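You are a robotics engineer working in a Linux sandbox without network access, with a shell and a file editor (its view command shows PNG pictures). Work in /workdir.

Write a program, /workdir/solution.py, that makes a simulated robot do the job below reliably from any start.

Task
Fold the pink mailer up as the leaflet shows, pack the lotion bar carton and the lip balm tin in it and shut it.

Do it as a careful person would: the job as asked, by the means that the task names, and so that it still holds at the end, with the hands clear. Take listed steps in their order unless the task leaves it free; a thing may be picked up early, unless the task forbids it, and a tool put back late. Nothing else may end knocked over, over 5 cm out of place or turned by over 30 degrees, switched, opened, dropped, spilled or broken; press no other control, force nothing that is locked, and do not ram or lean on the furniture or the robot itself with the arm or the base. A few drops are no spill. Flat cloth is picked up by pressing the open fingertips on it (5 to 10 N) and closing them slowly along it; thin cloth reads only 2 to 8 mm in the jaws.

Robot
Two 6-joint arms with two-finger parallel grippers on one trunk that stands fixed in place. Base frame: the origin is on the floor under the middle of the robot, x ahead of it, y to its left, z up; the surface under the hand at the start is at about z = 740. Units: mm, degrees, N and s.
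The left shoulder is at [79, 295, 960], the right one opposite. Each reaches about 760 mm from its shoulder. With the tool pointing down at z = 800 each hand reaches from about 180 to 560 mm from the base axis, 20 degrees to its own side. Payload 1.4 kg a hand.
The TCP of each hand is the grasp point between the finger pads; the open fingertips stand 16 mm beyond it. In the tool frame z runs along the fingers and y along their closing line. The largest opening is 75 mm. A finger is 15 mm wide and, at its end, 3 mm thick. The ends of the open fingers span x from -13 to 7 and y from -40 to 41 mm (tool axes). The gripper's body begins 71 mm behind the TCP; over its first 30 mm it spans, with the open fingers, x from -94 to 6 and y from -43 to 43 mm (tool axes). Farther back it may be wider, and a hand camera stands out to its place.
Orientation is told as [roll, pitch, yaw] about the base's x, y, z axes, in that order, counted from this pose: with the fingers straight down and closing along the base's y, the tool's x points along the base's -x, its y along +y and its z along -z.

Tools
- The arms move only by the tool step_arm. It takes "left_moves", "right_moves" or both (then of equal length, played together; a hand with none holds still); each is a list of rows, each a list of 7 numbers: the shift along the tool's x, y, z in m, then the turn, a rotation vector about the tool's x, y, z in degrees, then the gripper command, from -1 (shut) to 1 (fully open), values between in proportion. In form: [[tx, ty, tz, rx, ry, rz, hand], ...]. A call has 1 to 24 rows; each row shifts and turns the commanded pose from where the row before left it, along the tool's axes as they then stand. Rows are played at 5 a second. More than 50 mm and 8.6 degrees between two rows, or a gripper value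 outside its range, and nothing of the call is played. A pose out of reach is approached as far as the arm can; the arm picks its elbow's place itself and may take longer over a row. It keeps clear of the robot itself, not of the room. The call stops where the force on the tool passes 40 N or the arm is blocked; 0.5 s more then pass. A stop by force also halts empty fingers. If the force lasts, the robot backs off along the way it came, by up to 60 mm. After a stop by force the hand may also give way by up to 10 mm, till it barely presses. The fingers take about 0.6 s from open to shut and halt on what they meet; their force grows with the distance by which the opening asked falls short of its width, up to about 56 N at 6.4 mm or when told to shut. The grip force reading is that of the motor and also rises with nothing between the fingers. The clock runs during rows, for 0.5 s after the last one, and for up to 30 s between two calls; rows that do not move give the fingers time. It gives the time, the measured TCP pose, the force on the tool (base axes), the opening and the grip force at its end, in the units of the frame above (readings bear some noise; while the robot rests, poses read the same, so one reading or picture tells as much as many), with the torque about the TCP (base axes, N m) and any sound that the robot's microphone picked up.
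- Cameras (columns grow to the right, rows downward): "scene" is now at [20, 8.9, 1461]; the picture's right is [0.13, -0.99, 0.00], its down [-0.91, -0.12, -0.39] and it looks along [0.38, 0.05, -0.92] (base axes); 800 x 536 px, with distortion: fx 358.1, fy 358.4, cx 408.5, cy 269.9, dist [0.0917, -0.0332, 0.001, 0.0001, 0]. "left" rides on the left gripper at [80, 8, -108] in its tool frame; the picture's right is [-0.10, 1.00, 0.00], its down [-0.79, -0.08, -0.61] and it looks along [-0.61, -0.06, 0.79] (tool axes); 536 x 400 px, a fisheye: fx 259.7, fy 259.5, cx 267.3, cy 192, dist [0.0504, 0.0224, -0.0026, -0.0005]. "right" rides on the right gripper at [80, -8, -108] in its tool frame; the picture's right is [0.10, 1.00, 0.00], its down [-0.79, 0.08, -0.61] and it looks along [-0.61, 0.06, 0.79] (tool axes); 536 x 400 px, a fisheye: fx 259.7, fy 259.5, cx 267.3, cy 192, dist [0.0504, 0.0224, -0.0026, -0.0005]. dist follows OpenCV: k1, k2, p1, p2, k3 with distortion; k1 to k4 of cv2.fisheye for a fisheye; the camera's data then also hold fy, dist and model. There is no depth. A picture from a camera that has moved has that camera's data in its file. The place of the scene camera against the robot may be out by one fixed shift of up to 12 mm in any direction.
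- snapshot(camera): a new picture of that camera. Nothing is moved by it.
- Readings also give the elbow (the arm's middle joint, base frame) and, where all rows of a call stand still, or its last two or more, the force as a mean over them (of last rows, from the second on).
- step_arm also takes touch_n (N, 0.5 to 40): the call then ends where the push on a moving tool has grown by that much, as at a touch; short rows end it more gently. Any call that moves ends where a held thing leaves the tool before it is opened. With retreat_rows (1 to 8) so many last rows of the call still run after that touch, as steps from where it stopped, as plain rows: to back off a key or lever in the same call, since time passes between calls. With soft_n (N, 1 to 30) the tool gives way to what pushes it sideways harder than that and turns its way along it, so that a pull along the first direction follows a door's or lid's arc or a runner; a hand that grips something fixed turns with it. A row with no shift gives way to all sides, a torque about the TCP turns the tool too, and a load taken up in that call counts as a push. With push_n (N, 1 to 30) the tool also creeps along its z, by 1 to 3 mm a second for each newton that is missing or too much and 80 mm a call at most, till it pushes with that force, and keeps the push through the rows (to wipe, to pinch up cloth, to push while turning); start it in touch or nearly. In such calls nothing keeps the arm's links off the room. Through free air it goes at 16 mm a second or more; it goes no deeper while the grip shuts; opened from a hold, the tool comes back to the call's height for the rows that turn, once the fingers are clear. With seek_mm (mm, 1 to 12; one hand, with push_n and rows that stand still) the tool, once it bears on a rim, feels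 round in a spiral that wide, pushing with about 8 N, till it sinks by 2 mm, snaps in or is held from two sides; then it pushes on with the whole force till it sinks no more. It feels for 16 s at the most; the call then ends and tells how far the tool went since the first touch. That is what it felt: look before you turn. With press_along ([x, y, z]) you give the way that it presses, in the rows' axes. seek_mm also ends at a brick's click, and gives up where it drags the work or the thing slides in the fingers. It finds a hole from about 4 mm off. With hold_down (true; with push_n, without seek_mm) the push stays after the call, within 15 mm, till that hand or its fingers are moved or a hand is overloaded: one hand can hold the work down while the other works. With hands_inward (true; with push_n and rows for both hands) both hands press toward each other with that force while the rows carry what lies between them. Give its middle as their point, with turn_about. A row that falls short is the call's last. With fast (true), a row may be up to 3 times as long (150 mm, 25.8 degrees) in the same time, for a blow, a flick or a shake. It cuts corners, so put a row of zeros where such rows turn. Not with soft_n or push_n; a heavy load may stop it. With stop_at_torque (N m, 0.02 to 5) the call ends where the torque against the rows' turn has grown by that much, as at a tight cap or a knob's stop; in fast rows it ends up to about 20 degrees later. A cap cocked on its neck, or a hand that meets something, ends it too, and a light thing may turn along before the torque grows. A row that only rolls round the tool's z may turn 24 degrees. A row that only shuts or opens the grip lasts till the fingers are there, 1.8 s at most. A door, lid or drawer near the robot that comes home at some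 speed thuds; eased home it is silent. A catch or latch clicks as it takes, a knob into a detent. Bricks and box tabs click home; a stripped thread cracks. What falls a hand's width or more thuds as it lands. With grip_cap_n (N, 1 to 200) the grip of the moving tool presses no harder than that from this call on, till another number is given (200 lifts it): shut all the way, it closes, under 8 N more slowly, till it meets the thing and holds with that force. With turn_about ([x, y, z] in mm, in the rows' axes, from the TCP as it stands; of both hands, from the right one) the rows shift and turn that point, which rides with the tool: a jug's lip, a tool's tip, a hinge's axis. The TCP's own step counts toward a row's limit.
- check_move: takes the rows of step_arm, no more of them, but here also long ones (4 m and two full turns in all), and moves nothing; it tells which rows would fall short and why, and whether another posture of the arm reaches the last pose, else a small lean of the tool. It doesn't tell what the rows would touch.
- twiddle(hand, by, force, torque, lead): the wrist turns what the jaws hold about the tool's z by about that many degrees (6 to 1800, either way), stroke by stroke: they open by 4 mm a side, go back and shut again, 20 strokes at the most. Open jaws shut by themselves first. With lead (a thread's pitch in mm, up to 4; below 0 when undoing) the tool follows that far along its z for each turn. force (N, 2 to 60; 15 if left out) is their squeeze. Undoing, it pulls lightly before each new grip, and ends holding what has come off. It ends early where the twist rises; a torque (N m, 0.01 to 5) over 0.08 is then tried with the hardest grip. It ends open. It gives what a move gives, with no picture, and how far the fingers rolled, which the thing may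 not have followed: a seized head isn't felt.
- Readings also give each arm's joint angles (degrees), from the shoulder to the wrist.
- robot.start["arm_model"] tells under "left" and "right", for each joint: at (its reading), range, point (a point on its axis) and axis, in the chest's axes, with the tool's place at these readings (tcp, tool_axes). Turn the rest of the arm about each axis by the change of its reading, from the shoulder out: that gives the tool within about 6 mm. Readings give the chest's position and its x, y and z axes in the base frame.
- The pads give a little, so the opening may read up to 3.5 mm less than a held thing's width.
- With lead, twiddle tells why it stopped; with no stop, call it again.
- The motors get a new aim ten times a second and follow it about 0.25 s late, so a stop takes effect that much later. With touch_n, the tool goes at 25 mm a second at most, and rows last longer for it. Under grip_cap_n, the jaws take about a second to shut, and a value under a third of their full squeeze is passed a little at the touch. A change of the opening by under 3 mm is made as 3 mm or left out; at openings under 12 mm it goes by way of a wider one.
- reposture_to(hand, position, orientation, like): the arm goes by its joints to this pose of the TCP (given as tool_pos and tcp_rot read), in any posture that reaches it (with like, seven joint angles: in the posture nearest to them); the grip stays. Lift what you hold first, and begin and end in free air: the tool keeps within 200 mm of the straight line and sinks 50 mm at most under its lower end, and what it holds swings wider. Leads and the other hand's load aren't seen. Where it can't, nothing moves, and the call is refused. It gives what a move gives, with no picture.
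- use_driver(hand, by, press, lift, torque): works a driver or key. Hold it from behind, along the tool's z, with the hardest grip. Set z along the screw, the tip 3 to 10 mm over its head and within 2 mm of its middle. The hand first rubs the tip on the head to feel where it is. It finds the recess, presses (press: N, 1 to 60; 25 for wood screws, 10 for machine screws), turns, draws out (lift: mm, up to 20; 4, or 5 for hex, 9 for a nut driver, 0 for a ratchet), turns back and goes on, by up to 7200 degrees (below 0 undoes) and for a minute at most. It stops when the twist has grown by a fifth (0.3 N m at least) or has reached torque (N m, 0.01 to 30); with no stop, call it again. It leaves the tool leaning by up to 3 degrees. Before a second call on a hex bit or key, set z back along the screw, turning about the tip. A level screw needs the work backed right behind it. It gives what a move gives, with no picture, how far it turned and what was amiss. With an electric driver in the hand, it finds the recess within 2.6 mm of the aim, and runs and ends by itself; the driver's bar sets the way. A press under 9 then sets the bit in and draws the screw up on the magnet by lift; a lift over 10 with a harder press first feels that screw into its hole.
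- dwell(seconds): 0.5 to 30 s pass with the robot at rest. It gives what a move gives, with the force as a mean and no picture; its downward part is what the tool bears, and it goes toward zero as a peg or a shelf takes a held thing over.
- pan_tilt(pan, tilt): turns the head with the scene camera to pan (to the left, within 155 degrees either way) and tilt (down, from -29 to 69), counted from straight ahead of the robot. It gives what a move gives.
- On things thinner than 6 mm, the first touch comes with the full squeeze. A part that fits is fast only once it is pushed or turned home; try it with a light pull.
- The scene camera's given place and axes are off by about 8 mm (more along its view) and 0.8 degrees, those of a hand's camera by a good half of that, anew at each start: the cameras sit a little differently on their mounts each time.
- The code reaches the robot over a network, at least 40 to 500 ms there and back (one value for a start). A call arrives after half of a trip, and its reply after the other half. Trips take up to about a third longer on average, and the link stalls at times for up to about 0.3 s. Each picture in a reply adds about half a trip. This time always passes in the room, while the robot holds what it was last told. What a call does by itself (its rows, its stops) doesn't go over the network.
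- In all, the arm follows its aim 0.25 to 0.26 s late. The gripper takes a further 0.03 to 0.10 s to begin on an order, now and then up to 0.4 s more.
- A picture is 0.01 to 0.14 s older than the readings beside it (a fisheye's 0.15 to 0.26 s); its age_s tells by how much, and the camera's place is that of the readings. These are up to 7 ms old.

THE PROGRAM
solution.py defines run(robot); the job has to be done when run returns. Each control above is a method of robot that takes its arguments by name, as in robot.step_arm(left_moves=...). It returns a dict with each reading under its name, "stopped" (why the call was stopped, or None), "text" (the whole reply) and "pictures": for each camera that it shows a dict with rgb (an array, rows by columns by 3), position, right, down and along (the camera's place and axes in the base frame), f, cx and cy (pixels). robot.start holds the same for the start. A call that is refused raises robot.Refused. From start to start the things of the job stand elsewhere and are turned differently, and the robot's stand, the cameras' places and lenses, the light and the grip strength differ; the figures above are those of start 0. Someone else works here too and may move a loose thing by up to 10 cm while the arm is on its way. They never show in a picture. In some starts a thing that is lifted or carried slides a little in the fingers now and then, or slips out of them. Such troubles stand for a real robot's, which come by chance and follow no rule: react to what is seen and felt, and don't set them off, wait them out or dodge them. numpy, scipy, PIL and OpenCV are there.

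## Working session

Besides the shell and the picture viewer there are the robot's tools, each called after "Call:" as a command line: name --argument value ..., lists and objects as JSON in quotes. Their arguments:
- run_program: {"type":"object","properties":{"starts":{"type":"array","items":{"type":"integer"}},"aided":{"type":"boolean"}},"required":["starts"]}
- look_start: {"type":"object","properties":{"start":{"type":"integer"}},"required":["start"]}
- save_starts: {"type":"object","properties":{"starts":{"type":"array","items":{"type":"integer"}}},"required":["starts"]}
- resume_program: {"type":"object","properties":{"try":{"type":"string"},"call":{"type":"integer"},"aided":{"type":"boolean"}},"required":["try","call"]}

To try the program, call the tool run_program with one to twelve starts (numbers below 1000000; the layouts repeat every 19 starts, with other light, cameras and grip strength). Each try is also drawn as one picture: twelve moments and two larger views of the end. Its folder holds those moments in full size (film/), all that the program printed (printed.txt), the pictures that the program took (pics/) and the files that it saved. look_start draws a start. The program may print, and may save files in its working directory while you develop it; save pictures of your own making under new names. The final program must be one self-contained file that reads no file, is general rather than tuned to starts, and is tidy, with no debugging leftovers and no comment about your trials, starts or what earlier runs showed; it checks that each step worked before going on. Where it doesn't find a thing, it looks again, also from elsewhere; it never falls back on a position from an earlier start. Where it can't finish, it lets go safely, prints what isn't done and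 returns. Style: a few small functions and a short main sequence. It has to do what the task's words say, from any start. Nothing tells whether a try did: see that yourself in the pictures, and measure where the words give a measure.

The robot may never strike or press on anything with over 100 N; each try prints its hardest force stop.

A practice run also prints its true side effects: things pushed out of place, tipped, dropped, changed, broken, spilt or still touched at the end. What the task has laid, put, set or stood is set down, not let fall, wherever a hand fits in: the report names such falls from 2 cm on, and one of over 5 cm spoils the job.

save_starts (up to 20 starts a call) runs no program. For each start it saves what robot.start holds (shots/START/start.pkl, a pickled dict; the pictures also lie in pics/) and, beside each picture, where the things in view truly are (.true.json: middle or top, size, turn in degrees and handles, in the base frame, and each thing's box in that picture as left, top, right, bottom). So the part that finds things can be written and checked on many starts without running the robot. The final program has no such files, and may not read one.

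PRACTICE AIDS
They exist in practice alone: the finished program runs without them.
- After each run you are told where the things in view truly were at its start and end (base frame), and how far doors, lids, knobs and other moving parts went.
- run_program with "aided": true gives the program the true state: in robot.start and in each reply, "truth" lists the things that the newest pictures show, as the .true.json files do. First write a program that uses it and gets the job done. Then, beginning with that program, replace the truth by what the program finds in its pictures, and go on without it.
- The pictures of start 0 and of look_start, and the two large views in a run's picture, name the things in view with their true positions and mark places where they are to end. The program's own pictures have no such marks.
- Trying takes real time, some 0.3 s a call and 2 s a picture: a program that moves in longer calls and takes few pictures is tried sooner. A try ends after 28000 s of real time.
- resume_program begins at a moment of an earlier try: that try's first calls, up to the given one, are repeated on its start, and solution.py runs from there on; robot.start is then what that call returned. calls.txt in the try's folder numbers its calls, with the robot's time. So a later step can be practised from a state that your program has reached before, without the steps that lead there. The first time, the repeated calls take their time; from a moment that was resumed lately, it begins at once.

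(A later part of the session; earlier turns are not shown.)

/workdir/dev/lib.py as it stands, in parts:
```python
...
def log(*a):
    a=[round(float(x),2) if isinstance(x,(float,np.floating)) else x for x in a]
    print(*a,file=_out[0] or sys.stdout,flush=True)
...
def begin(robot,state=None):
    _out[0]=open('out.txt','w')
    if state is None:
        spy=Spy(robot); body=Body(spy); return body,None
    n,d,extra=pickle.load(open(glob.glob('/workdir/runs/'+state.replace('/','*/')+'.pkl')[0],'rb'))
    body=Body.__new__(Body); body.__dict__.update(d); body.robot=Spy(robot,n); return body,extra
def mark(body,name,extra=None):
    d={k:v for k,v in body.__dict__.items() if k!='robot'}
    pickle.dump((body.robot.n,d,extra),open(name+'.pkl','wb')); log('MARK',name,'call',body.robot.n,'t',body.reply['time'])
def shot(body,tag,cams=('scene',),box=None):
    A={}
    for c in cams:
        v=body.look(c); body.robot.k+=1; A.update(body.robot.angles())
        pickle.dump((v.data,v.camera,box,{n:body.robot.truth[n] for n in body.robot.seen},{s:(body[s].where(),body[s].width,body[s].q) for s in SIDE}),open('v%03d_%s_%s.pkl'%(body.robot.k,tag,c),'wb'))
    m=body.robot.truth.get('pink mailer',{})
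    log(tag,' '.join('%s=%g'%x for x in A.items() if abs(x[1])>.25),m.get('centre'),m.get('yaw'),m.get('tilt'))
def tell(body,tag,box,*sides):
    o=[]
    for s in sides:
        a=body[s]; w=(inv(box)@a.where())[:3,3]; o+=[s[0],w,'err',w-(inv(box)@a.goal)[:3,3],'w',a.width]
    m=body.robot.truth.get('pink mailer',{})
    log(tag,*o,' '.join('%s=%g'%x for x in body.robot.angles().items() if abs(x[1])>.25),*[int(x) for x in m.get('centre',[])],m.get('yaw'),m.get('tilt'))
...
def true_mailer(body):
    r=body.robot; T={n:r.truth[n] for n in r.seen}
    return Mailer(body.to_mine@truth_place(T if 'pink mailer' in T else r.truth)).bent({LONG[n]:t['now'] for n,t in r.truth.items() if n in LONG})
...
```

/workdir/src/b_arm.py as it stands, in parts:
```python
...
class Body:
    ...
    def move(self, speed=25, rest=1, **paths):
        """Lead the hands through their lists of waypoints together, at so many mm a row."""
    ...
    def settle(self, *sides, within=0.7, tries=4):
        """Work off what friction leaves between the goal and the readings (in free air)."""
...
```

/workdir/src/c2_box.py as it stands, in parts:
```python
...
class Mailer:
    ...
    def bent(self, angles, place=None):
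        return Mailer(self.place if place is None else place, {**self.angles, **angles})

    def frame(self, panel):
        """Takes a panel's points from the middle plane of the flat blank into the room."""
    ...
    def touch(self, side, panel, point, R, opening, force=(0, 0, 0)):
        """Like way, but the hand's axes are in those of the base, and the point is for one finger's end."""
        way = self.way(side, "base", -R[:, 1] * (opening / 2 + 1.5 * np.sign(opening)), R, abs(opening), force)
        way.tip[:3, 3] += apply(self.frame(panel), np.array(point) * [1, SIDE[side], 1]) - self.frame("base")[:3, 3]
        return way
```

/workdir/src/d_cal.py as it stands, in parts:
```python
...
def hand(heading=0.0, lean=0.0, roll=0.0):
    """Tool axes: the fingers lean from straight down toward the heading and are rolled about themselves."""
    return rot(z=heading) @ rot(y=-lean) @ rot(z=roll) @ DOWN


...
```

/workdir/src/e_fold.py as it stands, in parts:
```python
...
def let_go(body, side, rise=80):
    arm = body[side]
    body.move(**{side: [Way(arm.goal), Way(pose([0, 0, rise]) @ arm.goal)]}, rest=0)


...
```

```bash
cd /workdir; cut -c1-220 $(ls -d runs/* | tail -1)/out.txt
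```

```text
s F=78.3 Lfe=89.9 Lo=90.4 Lt=57.1 Li=122.4 Rfe=-1.2 [376.0, 43.0, 742.0] -94.0 0
down l [-1.9 86.3  5.5] err [-1.9  4.4 -0. ] w 16.3 F=78.5 Lfe=89.8 Lo=90.2 Lt=54.2 Li=118.6 Rfe=-1.2 375 47 741 -95.0 0
F82 l [-1.4 82.1  5.5] err [-2.   4.2 -0. ] w 16.3 F=78.7 Lfe=89.8 Lo=90.2 Lt=54.2 Li=118.6 Rfe=-1.2 375 47 741 -95.0 0
  STOP stopped in row 4 (left hand): the held thing left the tool; the commanded pose is now the measured one
  w12 l [-2.4 86.8  4.6] err [-2.4  2.9 -0.9] w 11.8 F=78.8 Lfe=90 Lo=90.5 Lt=57.8 Li=121.1 Rfe=-1.2 376 47 741 -94.0 0
  w8 l [-1.9 86.1  5.1] err [-1.9  0.2 -0.4] w 9.1 F=78.9 Lfe=89.9 Lo=90.4 Lt=59.4 Li=120.1 Rfe=-1.2 376 48 741 -94.0 0
  w4 l [-1.8 86.1  5. ] err [-1.8 -1.8 -0.5] w 8.6 F=79 Lfe=89.9 Lo=90.4 Lt=59.5 Li=120.1 Rfe=-1.2 376 48 742 -94.0 0
  w16 l [-1.8 90.3  5.7] err [-1.8  8.4  0.2] w 15.4 F=79.1 Lfe=89.9 Lo=90.4 Lt=59.6 Li=120 Rfe=-1.2 376 48 741 -94.0 0
F85 l [-1.8 90.3  5.7] err [-1.8  8.4  0.2] w 15.4 F=79.1 Lfe=89.9 Lo=90.4 Lt=59.6 Li=120 Rfe=-1.2 376 48 741 -94.0 0
  w12 l [-1.5 88.2  5.2] err [-1.5  4.3 -0.3] w 12.5 F=79.2 Lfe=89.9 Lo=90.4 Lt=59.7 Li=119.9 Rfe=-1.2 376 48 741 -94.0 0
  w8 l [-1.6 86.4  4.9] err [-1.6  0.5 -0.6] w 8.6 F=79.3 Lfe=89.9 Lo=90.4 Lt=59.7 Li=119.9 Rfe=-1.2 376 48 741 -94.0 0
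  w4 l [-1.7 86.3  4.8] err [-1.7 -1.6 -0.7] w 8.6 F=79.3 Lfe=89.9 Lo=90.4 Lt=59.7 Li=119.9 Rfe=-1.2 376 48 741 -94.0 0
  w16 l [-1.7 90.6  5.4] err [-1.7  8.7 -0.1] w 15.5 F=79.3 Lfe=89.9 Lo=90.4 Lt=59.8 Li=119.7 Rfe=-1.2 376 48 741 -94.0 0
F88 l [-1.7 90.6  5.4] err [-1.7  8.7 -0.1] w 15.4 F=79.4 Lfe=89.9 Lo=90.4 Lt=59.8 Li=119.7 Rfe=-1.2 376 48 741 -94.0 0
  w12 l [-1.7 88.8  5.2] err [-1.7  4.9 -0.3] w 12.5 F=79.4 Lfe=89.9 Lo=90.4 Lt=59.9 Li=119.7 Rfe=-1.2 376 48 741 -94.0 0
  w8 l [-1.3 87.   5.1] err [-1.3  1.1 -0.4] w 8.6 F=79.5 Lfe=89.9 Lo=90.4 Lt=60 Li=119.7 Rfe=-1.2 376 48 741 -94.0 0
  w4 l [-1.4 86.8  5. ] err [-1.4 -1.1 -0.5] w 8.6 F=79.5 Lfe=89.9 Lo=90.4 Lt=60 Li=119.7 Rfe=-1.2 376 48 741 -94.0 0
  w16 l [-1.5 90.7  5.6] err [-1.5  8.8  0.1] w 15.4 F=79.5 Lfe=89.9 Lo=90.4 Lt=60.2 Li=119.4 Rfe=-1.2 376 48 741 -94.0 0
F91 l [-1.5 90.6  5.5] err [-1.5  8.7 -0. ] w 15.4 F=79.6 Lfe=89.9 Lo=90.4 Lt=60.2 Li=119.4 Rfe=-1.2 376 48 741 -94.0 0
  w12 l [-1.6 88.5  5.2] err [-1.6  4.6 -0.3] w 12.5 F=79.6 Lfe=89.9 Lo=90.4 Lt=60.3 Li=119.3 Rfe=-1.2 376 48 741 -94.0 0
  w8 l [-1.5 87.3  5.2] err [-1.5  1.4 -0.3] w 8.6 F=79.7 Lfe=89.9 Lo=90.4 Lt=60.3 Li=119.4 Rfe=-1.2 376 48 741 -94.0 0
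  w4 l [-1.5 87.1  5.1] err [-1.5 -0.8 -0.4] w 8.6 F=79.7 Lfe=89.9 Lo=90.4 Lt=60.3 Li=119.4 Rfe=-1.2 376 48 741 -94.0 0
  w16 l [-1.1 91.   5.4] err [-1.1  9.1 -0.1] w 15.5 F=79.8 Lfe=89.9 Lo=90.4 Lt=60.4 Li=119.2 Rfe=-1.2 376 48 741 -94.0 0
F94 l [-1.1 91.   5.5] err [-1.1  9.1 -0. ] w 15.5 F=79.8 Lfe=89.9 Lo=90.4 Lt=60.4 Li=119.2 Rfe=-1.2 376 48 741 -94.0 0
  w12 l [-0.8 89.3  5.3] err [-0.8  5.4 -0.2] w 12.5 F=79.9 Lfe=89.9 Lo=90.4 Lt=60.5 Li=119.1 Rfe=-1.2 376 48 741 -94.0 0
  w8 l [-1.3 87.6  4.7] err [-1.3  1.7 -0.8] w 8.6 F=79.9 Lfe=89.9 Lo=90.4 Lt=60.5 Li=119.2 Rfe=-1.2 376 49 741 -94.0 0
  w4 l [-1.3 87.3  4.6] err [-1.3 -0.6 -0.9] w 8.6 F=80 Lfe=89.9 Lo=90.4 Lt=60.5 Li=119.2 Rfe=-1.2 376 49 741 -94.0 0
  w16 l [-1.  91.   5.5] err [-1.   9.1 -0. ] w 15.5 F=80.1 Lfe=89.9 Lo=90.4 Lt=60.6 Li=119 Rfe=-1.2 377 49 741 -94.0 0
F97 l [-1.  90.9  5.5] err [-1.  9. -0.] w 15.5 F=80.1 Lfe=89.9 Lo=90.4 Lt=60.6 Li=119 Rfe=-1.2 377 49 741 -94.0 0
  w12 l [-1.1 89.   5.1] err [-1.1  5.1 -0.4] w 12.5 F=80.2 Lfe=89.9 Lo=90.4 Lt=60.6 Li=119 Rfe=-1.2 377 49 741 -94.0 0
  w8 l [-1.1 87.7  5.1] err [-1.1  1.8 -0.4] w 8.6 F=80.3 Lfe=89.9 Lo=90.4 Lt=60.6 Li=119 Rfe=-1.2 377 49 741 -94.0 0
  w4 l [-1.1 87.6  5.1] err [-1.1 -0.3 -0.4] w 8.5 F=80.3 Lfe=89.8 Lo=90.3 Lt=60.7 Li=119 Rfe=-1.2 377 49 741 -93.0 0
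  w16 l [-0.5 91.5  5.4] err [-0.5  9.6 -0.1] w 15.4 F=80.4 Lfe=89.9 Lo=90.4 Lt=60.8 Li=118.8 Rfe=-1.2 377 49 741 -93.0 0
F free l [-0.6 91.5  5.5] err [-0.6  9.6  0. ] w 15.4 F=80.5 Lfe=89.9 Lo=90.4 Lt=60.8 Li=118.8 Rfe=-1.2 377 49 741 -93.0 0
free l [ 2.1 63.4  9. ] err [ 2.1  3.5 -0.5] w 59.8 F=79.7 Lfe=86 Lo=76.4 Lt=29.6 Li=87.6 Rfe=-1.2 Ro=0.6 377 38 743 -95.0 1
open F=79.7 Lfe=86 Lo=76.4 Lt=29.7 Li=87.4 Rfe=-1.2 Ro=0.6 [377.0, 38.0, 743.0] -95.0 1
MARK end call 265 t 594.5
```

```bash
cd /workdir; cat > solution.py <<'EOF'
import sys; sys.path.insert(0,'/workdir/dev')
from lib import *
def run(robot):
    body,M=begin(robot,'029/up'); a=body['left']
    box=true_mailer(body); R=lambda t,f=10:rot(x=-t)@hand(0,f)
    S=lambda o,t,i:box.bent({'left outer':o,'left top':t,'left inner':i})
    body.move(left=[S(42,9,1).touch('left','left outer',(25,150,-5),R(35),60),S(42,9,1).touch('left','left inner',(10,240,-5),R(35),60),S(42,9,1).touch('left','left inner',(0,240,-12),R(50),-55),S(42,9,1).touch('left','left inner',(0,196,-10),R(50),-55)],speed=12); tell(body,'behind',box.place,'left')
    let_go(body,'right',100)
    G=lambda e,r,w,f=0:box.bent({'front':e}).way('right','front',(r,45,0),rot(y=-90)@hand(-90,20),w,(0,0,-f))
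    body.move(right=[G(77,-140,30),G(77,-80,30)],speed=12); body.settle('right')
    body.move(right=[G(77,-80,0)],rest=3); body.move(right=[G(77,-80,0,16),G(92,-80,0,16)],speed=3,rest=2); tell(body,'F',box.place,'right')
    box=true_mailer(body); mark(body,'F')
    def I(o,t,i,tilt,w,f,r=40):
        b=S(o,t,i); W=b.touch('left','left inner',(0,156+r,-2),R(tilt),-w); W.force=b.frame('left inner')[:3,2]*f; return W
    body.move(left=[I(*k) for k in ((70,12,3,35,55,.3),(90,15,5,20,55,1),(90,35,10,10,55,2),(90,60,10,0,55,1.5))],speed=5)
    for k in ((90,85,10,0,55,1.5),(90,90,25,0,50,2.5),(90,90,45,0,40,2.5),(90,90,65,0,26,1.5,44),(90,90,80,0,17,0,48),(90,90,86,0,13,0,50),(90,90,90,0,9,0,50)):
        body.move(left=I(*k),speed=5,rest=2); tell(body,str(k),box.place,'left','right')
    mark(body,'pinch'); log(body.reply['text'][-300:])
    body.move(left=[Way(a.goal,60)],rest=3); tell(body,'open',box.place,'left')
    body.move(right=[G(90,-80,0),G(90,-80,50)],rest=3)
    shot(body,'open',('left','right','scene'),box.place); mark(body,'open')
EOF
```

```text
(no output)
```

Call:
resume_program --try "029_start3" --call 209 --aided true

```text
start 3: the program ran to its end; ended at 555 s after 23 calls; force stops 0; side effects: mailer left inner is still touched; picture: runs/034_start3/film.png
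truly, at the start (base frame, mm): pink mailer middle [383.0, 40.0, 741.0], turned -87.0 degrees; lotion bar carton middle [511.0, 355.0, 749.0], turned -98.0 degrees; pink mailer inside top [387.0, 40.0, 743.0], turned -87.0 degrees; lip balm tin middle [510.0, -287.0, 748.0], turned -111.0 degrees; pink mailer right inner wall middle [392.0, -146.0, 741.0], turned to -0.0 degrees (shut 90.0, open 0.0); pink mailer left inner wall middle [375.0, 225.0, 741.0], turned to -0.0 degrees (shut 90.0, open 0.0); pink mailer right wall top middle [390.0, -113.0, 741.0], turned to -0.0 degrees (shut 90.0, open 0.0); pink mailer left wall top middle [376.0, 192.0, 741.0], turned to -0.0 degrees (shut 90.0, open 0.0); pink mailer right front ear middle [308.0, -72.0, 741.0], turned to -0.0 degrees (shut 90.0, open 0.0); pink mailer right outer wall middle [389.0, -79.0, 741.0], turned to -0.0 degrees (shut 90.0, open 0.0)
truly, at the end (base frame, mm): pink mailer middle [375.0, 43.0, 741.0], turned -94.0 degrees; lotion bar carton middle [511.0, 355.0, 749.0], turned -98.0 degrees; pink mailer inside top [379.0, 43.0, 743.0], turned -94.0 degrees; pink mailer left outer wall middle [381.0, 133.0, 772.0], turned to 87.4 degrees (shut 90.0, open 0.0); pink mailer left inner wall middle [380.0, 113.0, 781.0], turned to 90.7 degrees (shut 90.0, open 0.0); pink mailer left front ear middle [352.0, 130.0, 771.0], turned to 89.3 degrees (shut 90.0, open 0.0); pink mailer left wall top middle [381.0, 131.0, 804.0], turned to 60.0 degrees (shut 90.0, open 0.0); pink mailer front wall middle [324.0, 47.0, 772.0], turned to 90.0 degrees (shut 90.0, open 0.0); pink mailer right front ear middle [317.0, -61.0, 771.0], turned to -1.2 degrees (shut 90.0, open 0.0); pink mailer left back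 ear middle [463.0, 146.0, 742.0], turned to 0.0 degrees (shut 90.0, open 0.0); pink mailer right outer wall middle [368.0, -75.0, 742.0], turned to 0.0 degrees (shut 90.0, open 0.0); pink mailer back wall middle [458.0, 38.0, 741.0], turned to -0.0 degrees (shut 90.0, open 0.0); pink mailer right wall top middle [366.0, -109.0, 742.0], turned to -0.0 degrees (shut 90.0, open 0.0); pink mailer right back ear middle [449.0, -69.0, 742.0], turned to 0.0 degrees (shut 90.0, open 0.0); pink mailer right inner wall middle [364.0, -142.0, 742.0], turned to -0.0 degrees (shut 90.0, open 0.0); pink mailer left lid wing middle [544.0, 132.0, 742.0], turned to 0.0 degrees (shut 90.0, open 0.0)
truly, parts that move: pink mailer right inner wall turns from 90 (shut) to 0 (open) degrees: -0 at the start, -0 to -0 on the way, -0 at the end; pink mailer left inner wall turns from 90 (shut) to 0 (open) degrees: -0 at the start, -0 to 111.2 on the way, 90.7 at the end; pink mailer right wall top turns from 90 (shut) to 0 (open) degrees: -0 at the start, -0 to -0 on the way, -0 at the end; pink mailer left wall top turns from 90 (shut) to 0 (open) degrees: -0 at the start, -0 to 69 on the way, 60 at the end; pink mailer right front ear turns from 90 (shut) to 0 (open) degrees: -0 at the start, -1.2 to -0 on the way, -1.2 at the end; pink mailer right outer wall turns from 90 (shut) to 0 (open) degrees: -0 at the start, -0 to -0 on the way, 0 at the end; pink mailer left outer wall turns from 90 (shut) to 0 (open) degrees: 88.4 at the start, 41.4 to 90.4 on the way, 87.4 at the end; pink mailer left front ear turns from 90 (shut) to 0 (open) degrees: 89 at the start, 82.2 to 90 on the way, 89.3 at the end
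```

```bash
cd /workdir; cut -c1-220 $(ls -d runs/* | tail -1)/out.txt
```

```text
behind l [ -0.9 193.5  50.6] err [-0.9  4.5 -0. ] w 56.6 F=77.4 Lfe=82.2 Lo=43.4 Lt=9.5 Li=1.3 Rfe=-1.2 376 43 741 -94.0 0
F r [-53.5 -43.9  29.9] err [-2.9  1.1 -0. ] w 2.2 F=92.4 Lfe=87.6 Lo=41.4 Lt=9.5 Li=1.3 Rfe=-1.2 376 43 742 -94.0 0
MARK F call 218 t 530.5
(90, 85, 10, 0, 55, 1.5) l [-0.1 73.2 65.8] err [-0.1  2.5  4.2] w 56.6 r [-53.2 -43.8  29.9] err [-2.7  1.1 -0. ] w 2.2 F=92.6 Lfe=89.8 Lo=90.3 Lt=65.9 Li=27.1 Rfe=-1.2 376 43 741 -94.0 0
(90, 90, 25, 0, 50, 2.5) l [ 0.8 75.8 50.9] err [0.8 4.8 3.5] w 50.6 r [-53.9 -43.9  29.9] err [-3.4  1.   0. ] w 2.4 F=91.5 Lfe=89.5 Lo=90 Lt=68.2 Li=49.8 Rfe=-1.2 376 43 741 -94.0 0
(90, 90, 45, 0, 40, 2.5) l [ 0.1 79.5 36.1] err [0.1 6.1 0.4] w 40.2 r [-53.9 -43.9  29.9] err [-3.4  1.   0. ] w 2.4 F=91.4 Lfe=89.5 Lo=90 Lt=68.5 Li=75.4 Rfe=-1.2 376 43 741 -94.0 0
(90, 90, 65, 0, 26, 1.5, 44) l [ 1.3 77.4 27.5] err [1.3 1.7 3.9] w 26.6 r [-53.9 -43.9  29.9] err [-3.4  1.   0. ] w 2.4 F=91.4 Lfe=89.5 Lo=89.9 Lt=69 Li=87.6 Rfe=-1.2 376 43 741 -94.0 0
(90, 90, 80, 0, 17, 0, 48) l [ 1.9 82.1 20.8] err [1.9 0.9 5.1] w 17.0 r [-53.9 -43.9  29.9] err [-3.4  1.   0. ] w 2.4 F=91.4 Lfe=89.5 Lo=89.8 Lt=68.8 Li=101.8 Rfe=-1.2 376 43 741 -94.0 0
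(90, 90, 86, 0, 13, 0, 50) l [ 2.  83.8 17.7] err [ 2.  -0.2  4.8] w 13.0 r [-53.9 -43.9  29.9] err [-3.4  1.   0. ] w 2.4 F=91.4 Lfe=89.5 Lo=89.9 Lt=68.8 Li=106.8 Rfe=-1.2 376 43 741 -94.0 0
(90, 90, 90, 0, 9, 0, 50) l [ 2.1 85.7 17.3] err [2.1 0.2 4.7] w 9.1 r [-53.9 -44.   29.9] err [-3.4  0.8  0. ] w 2.4 F=91.4 Lfe=89.5 Lo=90 Lt=68.8 Li=111.2 Rfe=-1.2 376 43 741 -94.0 0
MARK pinch call 227 t 548.8
.4
right_joint angles: [48.4, 32.0, 0.0, 109.2, 20.8, 75.8, -36.2]
right_elbow: [166.0, -180.0, 1184.0]
left joints allow a turn about the tool's z of: [150.0, -90.0]
chest position: [-0.2, 0.0, 959.9]
chest axes: [[1.0, 0.0, 0.0003], [0.0, 1.0, 0.0], [-0.0003, 0.0, 1.0]]
head pan, tilt: [0.1, 62.0]
open l [ 2.8 85.4 17.1] err [ 2.8 -0.1  4.5] w 60.3 F=91.5 Lfe=89.4 Lo=88.7 Lt=61.9 Li=89.7 Rfe=-1.2 376 43 741 -94.0 0
open F=90 Lfe=89.3 Lo=87.4 Lt=60 Li=90.7 Rfe=-1.2 [375.0, 43.0, 741.0] -94.0 0
MARK open call 232 t 554.1
```

```bash
cd /workdir; cat > solution.py <<'EOF'
import sys; sys.path.insert(0,'/workdir/dev')
from lib import *
def run(robot):
    body,M=begin(robot,'034/pinch'); a=body['left']
    box=true_mailer(body); R=hand(0,10)
    W=lambda z,w,f=0:box.touch('left','base',(0,91.4,z),R,w,(0,0,-f))
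    def T(t): tell(body,t,box.place,'left'); log('     grip',body.reply['left_gripper_force'])
    for k in ((16,9),(16,5),(16,.01),(16,30),(45,30),(45,12),(45,9),(35,9,3),(25,9,6),(20,9,12),(20,9,20),(20,5,20),(20,5,0),(20,30)):
        body.move(left=W(*k),speed=4,rest=2); T(str(k))
    shot(body,'open',('left','right','scene'),box.place); mark(body,'open')
EOF
```

```text
(no output)
```

Call:
resume_program --try "034_start3" --call 227 --aided true

```text
start 3: the program ran to its end; ended at 575 s after 18 calls; force stops 0; side effects: mailer front is still touched; mailer left side is still touched; mailer left inner is still touched; picture: runs/035_start3/film.png
truly, at the start (base frame, mm): pink mailer middle [383.0, 40.0, 741.0], turned -87.0 degrees; lotion bar carton middle [511.0, 355.0, 749.0], turned -98.0 degrees; pink mailer inside top [387.0, 40.0, 743.0], turned -87.0 degrees; lip balm tin middle [510.0, -287.0, 748.0], turned -111.0 degrees; pink mailer right inner wall middle [392.0, -146.0, 741.0], turned to -0.0 degrees (shut 90.0, open 0.0); pink mailer left inner wall middle [375.0, 225.0, 741.0], turned to -0.0 degrees (shut 90.0, open 0.0); pink mailer right wall top middle [390.0, -113.0, 741.0], turned to -0.0 degrees (shut 90.0, open 0.0); pink mailer left wall top middle [376.0, 192.0, 741.0], turned to -0.0 degrees (shut 90.0, open 0.0); pink mailer right front ear middle [308.0, -72.0, 741.0], turned to -0.0 degrees (shut 90.0, open 0.0); pink mailer right outer wall middle [389.0, -79.0, 741.0], turned to -0.0 degrees (shut 90.0, open 0.0)
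truly, at the end (base frame, mm): pink mailer middle [377.0, 44.0, 742.0], turned -93.0 degrees; lotion bar carton middle [511.0, 355.0, 749.0], turned -98.0 degrees; pink mailer inside top [381.0, 43.0, 743.0], turned -93.0 degrees; pink mailer left inner wall middle [381.0, 116.0, 779.0], turned to 101.2 degrees (shut 90.0, open 0.0); pink mailer left outer wall middle [382.0, 132.0, 772.0], turned to 89.0 degrees (shut 90.0, open 0.0); pink mailer left front ear middle [354.0, 130.0, 770.0], turned to 89.4 degrees (shut 90.0, open 0.0); pink mailer left wall top middle [382.0, 130.0, 805.0], turned to 57.0 degrees (shut 90.0, open 0.0); pink mailer front wall middle [326.0, 46.0, 772.0], turned to 91.5 degrees (shut 90.0, open 0.0); pink mailer right front ear middle [319.0, -61.0, 771.0], turned to -1.2 degrees (shut 90.0, open 0.0); pink mailer left back ear middle [463.0, 146.0, 742.0], turned to 0.0 degrees (shut 90.0, open 0.0); pink mailer right outer wall middle [370.0, -75.0, 742.0], turned to 0.1 degrees (shut 90.0, open 0.0); pink mailer back wall middle [459.0, 39.0, 742.0], turned to 0.1 degrees (shut 90.0, open 0.0); pink mailer right wall top middle [368.0, -109.0, 742.0], turned to -0.0 degrees (shut 90.0, open 0.0); pink mailer right back ear middle [451.0, -69.0, 742.0], turned to 0.0 degrees (shut 90.0, open 0.0); pink mailer right inner wall middle [366.0, -142.0, 742.0], turned to -0.0 degrees (shut 90.0, open 0.0); pink mailer left lid wing middle [545.0, 133.0, 742.0], turned to 0.0 degrees (shut 90.0, open 0.0)
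truly, parts that move: pink mailer right inner wall turns from 90 (shut) to 0 (open) degrees: -0 at the start, -0 to -0 on the way, -0 at the end; pink mailer left inner wall turns from 90 (shut) to 0 (open) degrees: -0 at the start, -0 to 120 on the way, 101.2 at the end; pink mailer right wall top turns from 90 (shut) to 0 (open) degrees: -0 at the start, -0 to -0 on the way, -0 at the end; pink mailer left wall top turns from 90 (shut) to 0 (open) degrees: -0 at the start, -0 to 69 on the way, 57 at the end; pink mailer right front ear turns from 90 (shut) to 0 (open) degrees: -0 at the start, -1.2 to -0 on the way, -1.2 at the end; pink mailer right outer wall turns from 90 (shut) to 0 (open) degrees: -0 at the start, -0 to 0.1 on the way, 0.1 at the end; pink mailer left outer wall turns from 90 (shut) to 0 (open) degrees: 88.4 at the start, 41.4 to 90.4 on the way, 89 at the end; pink mailer left front ear turns from 90 (shut) to 0 (open) degrees: 89 at the start, 82.2 to 90 on the way, 89.4 at the end
```

```bash
cd /workdir; cut -c1-220 $(ls -d runs/* | tail -1)/out.txt
```

```text
(16, 9) l [ 1.9 85.9 18. ] err [1.9 0.5 0.5] w 9.1 F=91.4 Lfe=89.5 Lo=90 Lt=68.3 Li=111.6 Rfe=-1.2 376 43 741 -94.0 0
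     grip 5.7
(16, 5) l [ 1.3 85.2 17.9] err [ 1.3 -2.2  0.4] w 8.6 F=91.4 Lfe=89.5 Lo=90 Lt=67.9 Li=112.1 Rfe=-1.2 376 43 741 -94.0 0
     grip 33.0
(16, 0.01) l [ 1.2 84.9 18. ] err [ 1.2 -5.   0.5] w 8.6 F=91.4 Lfe=89.5 Lo=90.1 Lt=67.6 Li=112.4 Rfe=-1.2 376 43 741 -94.0 0
     grip 33.4
(16, 30) l [ 1.2 76.9 19.5] err [1.2 2.  2. ] w 29.8 F=91.5 Lfe=89.4 Lo=89 Lt=61.9 Li=95.1 Rfe=-1.2 376 43 741 -94.0 0
     grip 0.5
(45, 30) l [-0.2 78.4 45.1] err [-0.2  3.5 -1.4] w 29.8 F=91.5 Lfe=89.4 Lo=88.1 Lt=56.9 Li=83 Rfe=-1.2 376 43 741 -94.0 0
     grip 0.1
(45, 12) l [-0.7 84.4 44.8] err [-0.7  0.5 -1.7] w 10.4 F=91.5 Lfe=89.8 Lo=90.3 Lt=58.3 Li=116.8 Rfe=-1.2 376 43 741 -94.0 0
     grip 1.7
(45, 9) l [-0.3 86.  45.5] err [-0.3  0.6 -1. ] w 9.0 F=91.5 Lfe=90 Lo=90.4 Lt=58.6 Li=120 Rfe=-1.2 376 42 741 -94.0 0
     grip 8.1
(35, 9, 3) l [-0.4 86.3 45.3] err [-0.4  0.9  8.8] w 9.0 F=91.5 Lfe=90 Lo=90.4 Lt=58.9 Li=119.9 Rfe=-1.2 376 42 741 -94.0 0
     grip 8.0
(25, 9, 6) l [ 1.3 86.8 36.7] err [ 1.3  1.4 10.2] w 9.1 F=91.5 Lfe=89.9 Lo=90.4 Lt=60.1 Li=119.4 Rfe=-1.2 376 42 741 -94.0 0
     grip 9.4
  STOP stopped in row 1 (left hand): the held thing left the tool; the commanded pose is now the measured one
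(20, 9, 12) l [ 1.6 85.1 21.8] err [ 1.6 -0.3  0.3] w 9.3 F=91.4 Lfe=89.8 Lo=90.3 Lt=61.8 Li=117.9 Rfe=-1.2 376 43 742 -94.0 0
     grip 10.3
(20, 9, 20) l [ 1.9 86.4  8.3] err [  1.9   1.  -13.2] w 9.3 F=91.4 Lfe=89.8 Lo=90.3 Lt=62.7 Li=117 Rfe=-1.2 377 43 742 -93.0 0
     grip 10.3
(20, 5, 20) l [ 1.3 86.   7.5] err [  1.3  -1.4 -14. ] w 8.5 F=91.4 Lfe=89.8 Lo=90.3 Lt=63 Li=116.9 Rfe=-1.2 377 43 742 -93.0 0
     grip 32.2
(20, 5, 0) l [ 0.3 86.   7.5] err [  0.3  -1.4 -14. ] w 8.5 F=91.4 Lfe=89.8 Lo=90.3 Lt=62.9 Li=116.9 Rfe=-1.2 377 43 742 -93.0 0
     grip 32.1
(20, 30) l [-1.2 77.2 17. ] err [-1.2  2.3 -4.5] w 29.9 F=91.5 Lfe=89.4 Lo=89 Lt=57 Li=101.2 Rfe=-1.2 377 44 742 -93.0 0
     grip 1.3
open F=91.5 Lfe=89.4 Lo=89 Lt=57 Li=101.2 Rfe=-1.2 [377.0, 44.0, 742.0] -93.0 0
MARK open call 245 t 574.0
```

```bash
cd /workdir; cat > solution.py <<'EOF'
import sys; sys.path.insert(0,'/workdir/dev')
from lib import *
def run(robot):
    body,M=begin(robot,'034/F'); a=body['left']
    box=true_mailer(body); R=lambda t,f=10:rot(x=-t)@hand(0,f)
    S=lambda o,t,i:box.bent({'left outer':o,'left top':t,'left inner':i})
    G=lambda e,r,w,f=0:box.bent({'front':e}).way('right','front',(r,45,0),rot(y=-90)@hand(-90,20),w,(0,0,-f))
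    def I(o,t,i,tilt,w,f,r=40):
        b=S(o,t,i); W=b.touch('left','left inner',(0,156+r,-2),R(tilt),-w); W.force=b.frame('left inner')[:3,2]*f; return W
    body.move(left=[I(*k) for k in ((70,12,3,35,55,.3),(90,15,5,20,55,1),(90,35,10,10,55,2,35),(90,55,10,0,50,1.5,25))],speed=5)
    for k in ((90,75,8,0,40,2,15),(90,90,8,0,36,3,13),(90,90,15,0,34,5,13),(90,90,25,0,32,6,15),(90,90,45,0,29,5,20),(90,90,65,0,22,3,27),(90,90,80,0,16,2,36),(90,90,86,0,13,1,44),(90,90,90,0,9,1,48),(90,90,90,0,5,1,48)):
        body.move(left=I(*k),speed=5,rest=2); tell(body,str(k),box.place,'left')
    mark(body,'pinch')
    body.move(left=[Way(a.goal,60)],rest=3); tell(body,'open',box.place,'left')
    body.move(right=[G(90,-80,0),G(90,-80,50)],rest=3)
    shot(body,'open',('left','right','scene'),box.place); mark(body,'open')
EOF
```

```text
(no output)
```

Call:
resume_program --try "034_start3" --call 218 --aided true

```text
start 3: the program ran to its end; ended at 557 s after 17 calls; force stops 0; side effects: mailer left inner is still touched; picture: runs/036_start3/film.png
truly, at the start (base frame, mm): pink mailer middle [383.0, 40.0, 741.0], turned -87.0 degrees; lotion bar carton middle [511.0, 355.0, 749.0], turned -98.0 degrees; pink mailer inside top [387.0, 40.0, 743.0], turned -87.0 degrees; lip balm tin middle [510.0, -287.0, 748.0], turned -111.0 degrees; pink mailer right inner wall middle [392.0, -146.0, 741.0], turned to -0.0 degrees (shut 90.0, open 0.0); pink mailer left inner wall middle [375.0, 225.0, 741.0], turned to -0.0 degrees (shut 90.0, open 0.0); pink mailer right wall top middle [390.0, -113.0, 741.0], turned to -0.0 degrees (shut 90.0, open 0.0); pink mailer left wall top middle [376.0, 192.0, 741.0], turned to -0.0 degrees (shut 90.0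, open 0.0); pink mailer right front ear middle [308.0, -72.0, 741.0], turned to -0.0 degrees (shut 90.0, open 0.0); pink mailer right outer wall middle [389.0, -79.0, 741.0], turned to -0.0 degrees (shut 90.0, open 0.0)
truly, at the end (base frame, mm): pink mailer middle [376.0, 43.0, 741.0], turned -94.0 degrees; lotion bar carton middle [511.0, 355.0, 749.0], turned -98.0 degrees; pink mailer inside top [380.0, 42.0, 743.0], turned -94.0 degrees; pink mailer left wall top middle [382.0, 133.0, 803.0], turned to 82.6 degrees (shut 90.0, open 0.0); pink mailer left inner wall middle [380.0, 100.0, 804.0], turned to 13.3 degrees (shut 90.0, open 0.0); pink mailer left outer wall middle [382.0, 134.0, 772.0], turned to 84.3 degrees (shut 90.0, open 0.0); pink mailer front wall middle [326.0, 46.0, 772.0], turned to 92.6 degrees (shut 90.0, open 0.0); pink mailer right front ear middle [318.0, -61.0, 771.0], turned to -1.2 degrees (shut 90.0, open 0.0); pink mailer left front ear middle [354.0, 129.0, 770.0], turned to 89.3 degrees (shut 90.0, open 0.0); pink mailer right outer wall middle [368.0, -76.0, 742.0], turned to 0.0 degrees (shut 90.0, open 0.0); pink mailer left back ear middle [463.0, 144.0, 742.0], turned to 0.0 degrees (shut 90.0, open 0.0); pink mailer right wall top middle [366.0, -110.0, 742.0], turned to -0.0 degrees (shut 90.0, open 0.0); pink mailer right inner wall middle [364.0, -143.0, 742.0], turned to -0.0 degrees (shut 90.0, open 0.0); pink mailer back wall middle [458.0, 37.0, 741.0], turned to 0.0 degrees (shut 90.0, open 0.0); pink mailer right back ear middle [449.0, -70.0, 742.0], turned to 0.0 degrees (shut 90.0, open 0.0); pink mailer left lid wing middle [545.0, 131.0, 742.0], turned to 0.0 degrees (shut 90.0, open 0.0)
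truly, parts that move: pink mailer right inner wall turns from 90 (shut) to 0 (open) degrees: -0 at the start, -0 to -0 on the way, -0 at the end; pink mailer left inner wall turns from 90 (shut) to 0 (open) degrees: -0 at the start, -0 to 13.7 on the way, 13.3 at the end; pink mailer right wall top turns from 90 (shut) to 0 (open) degrees: -0 at the start, -0 to -0 on the way, -0 at the end; pink mailer left wall top turns from 90 (shut) to 0 (open) degrees: -0 at the start, -0 to 83.8 on the way, 82.6 at the end; pink mailer right front ear turns from 90 (shut) to 0 (open) degrees: -0 at the start, -1.2 to -0 on the way, -1.2 at the end; pink mailer right outer wall turns from 90 (shut) to 0 (open) degrees: -0 at the start, -0 to -0 on the way, 0 at the end; pink mailer left outer wall turns from 90 (shut) to 0 (open) degrees: 88.4 at the start, 41.4 to 90.4 on the way, 84.3 at the end; pink mailer left front ear turns from 90 (shut) to 0 (open) degrees: 89 at the start, 82.2 to 90.1 on the way, 89.3 at the end
```

```bash
cd /workdir; cut -c1-220 $(ls -d runs/* | tail -1)/out.txt
```

```text
(90, 75, 8, 0, 40, 2, 15) l [ 1.3 84.1 71.2] err [ 1.3 -4.7  3.2] w 40.0 F=92.6 Lfe=89.4 Lo=87.5 Lt=72.6 Li=10.6 Rfe=-1.2 376 43 741 -94.0 0
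(90, 90, 8, 0, 36, 3, 13) l [ 1.6 86.2 66.7] err [ 1.6 -1.8  4.1] w 37.1 F=92.6 Lfe=89.2 Lo=83.7 Lt=83.1 Li=12.3 Rfe=-1.2 376 43 741 -94.0 0
(90, 90, 15, 0, 34, 5, 13) l [ 2.  85.2 66.6] err [ 2.  -2.   5.6] w 34.2 F=92.6 Lfe=89.2 Lo=83.7 Lt=82.7 Li=13.6 Rfe=-1.2 376 43 741 -94.0 0
(90, 90, 25, 0, 32, 6, 15) l [ 2.1 84.1 66.7] err [ 2.1 -0.6  8.7] w 31.4 F=92.6 Lfe=89.2 Lo=83.7 Lt=82.7 Li=13.7 Rfe=-1.2 376 43 741 -94.0 0
(90, 90, 45, 0, 29, 5, 20) l [ 2.5 82.8 66.9] err [ 2.5  0.7 17.1] w 28.5 F=92.7 Lfe=89.2 Lo=83.7 Lt=82.7 Li=13.7 Rfe=-1.2 376 43 741 -94.0 0
(90, 90, 65, 0, 22, 3, 27) l [ 2.4 81.6 67.4] err [ 2.4  0.7 28.4] w 22.2 F=92.7 Lfe=89.2 Lo=83.7 Lt=82.8 Li=13.6 Rfe=-1.2 376 43 741 -94.0 0
(90, 90, 80, 0, 16, 2, 36) l [ 1.7 80.  67.9] err [ 1.7 -2.8 40.4] w 17.4 F=92.7 Lfe=89.2 Lo=83.7 Lt=83.1 Li=13.2 Rfe=-1.2 376 43 741 -94.0 0
(90, 90, 86, 0, 13, 1, 44) l [ 1.8 80.8 68.4] err [ 1.8 -3.7 49.5] w 13.8 F=92.7 Lfe=89.2 Lo=83.6 Lt=83.7 Li=11.8 Rfe=-1.2 376 43 741 -94.0 0
(90, 90, 90, 0, 9, 1, 48) l [ 0.6 82.  66.1] err [ 0.6 -3.5 51.5] w 11.0 F=92.7 Lfe=89.2 Lo=83.7 Lt=83.7 Li=11.7 Rfe=-1.2 376 43 741 -94.0 0
(90, 90, 90, 0, 5, 1, 48) l [ 1.9 83.5 66.9] err [ 1.9 -0.  52.3] w 5.0 F=92.7 Lfe=89.3 Lo=84 Lt=83.8 Li=11 Rfe=-1.2 376 43 741 -94.0 0
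MARK pinch call 230 t 551.6
open l [ 2.2 99.1 67.9] err [ 2.2 15.6 53.3] w 58.9 F=92.7 Lfe=89.2 Lo=83.6 Lt=82.8 Li=13.7 Rfe=-1.2 376 43 741 -94.0 0
open F=92.6 Lfe=89.3 Lo=84.2 Lt=82.6 Li=13.3 Rfe=-1.2 [376.0, 43.0, 741.0] -94.0 0
MARK open call 235 t 556.5
```

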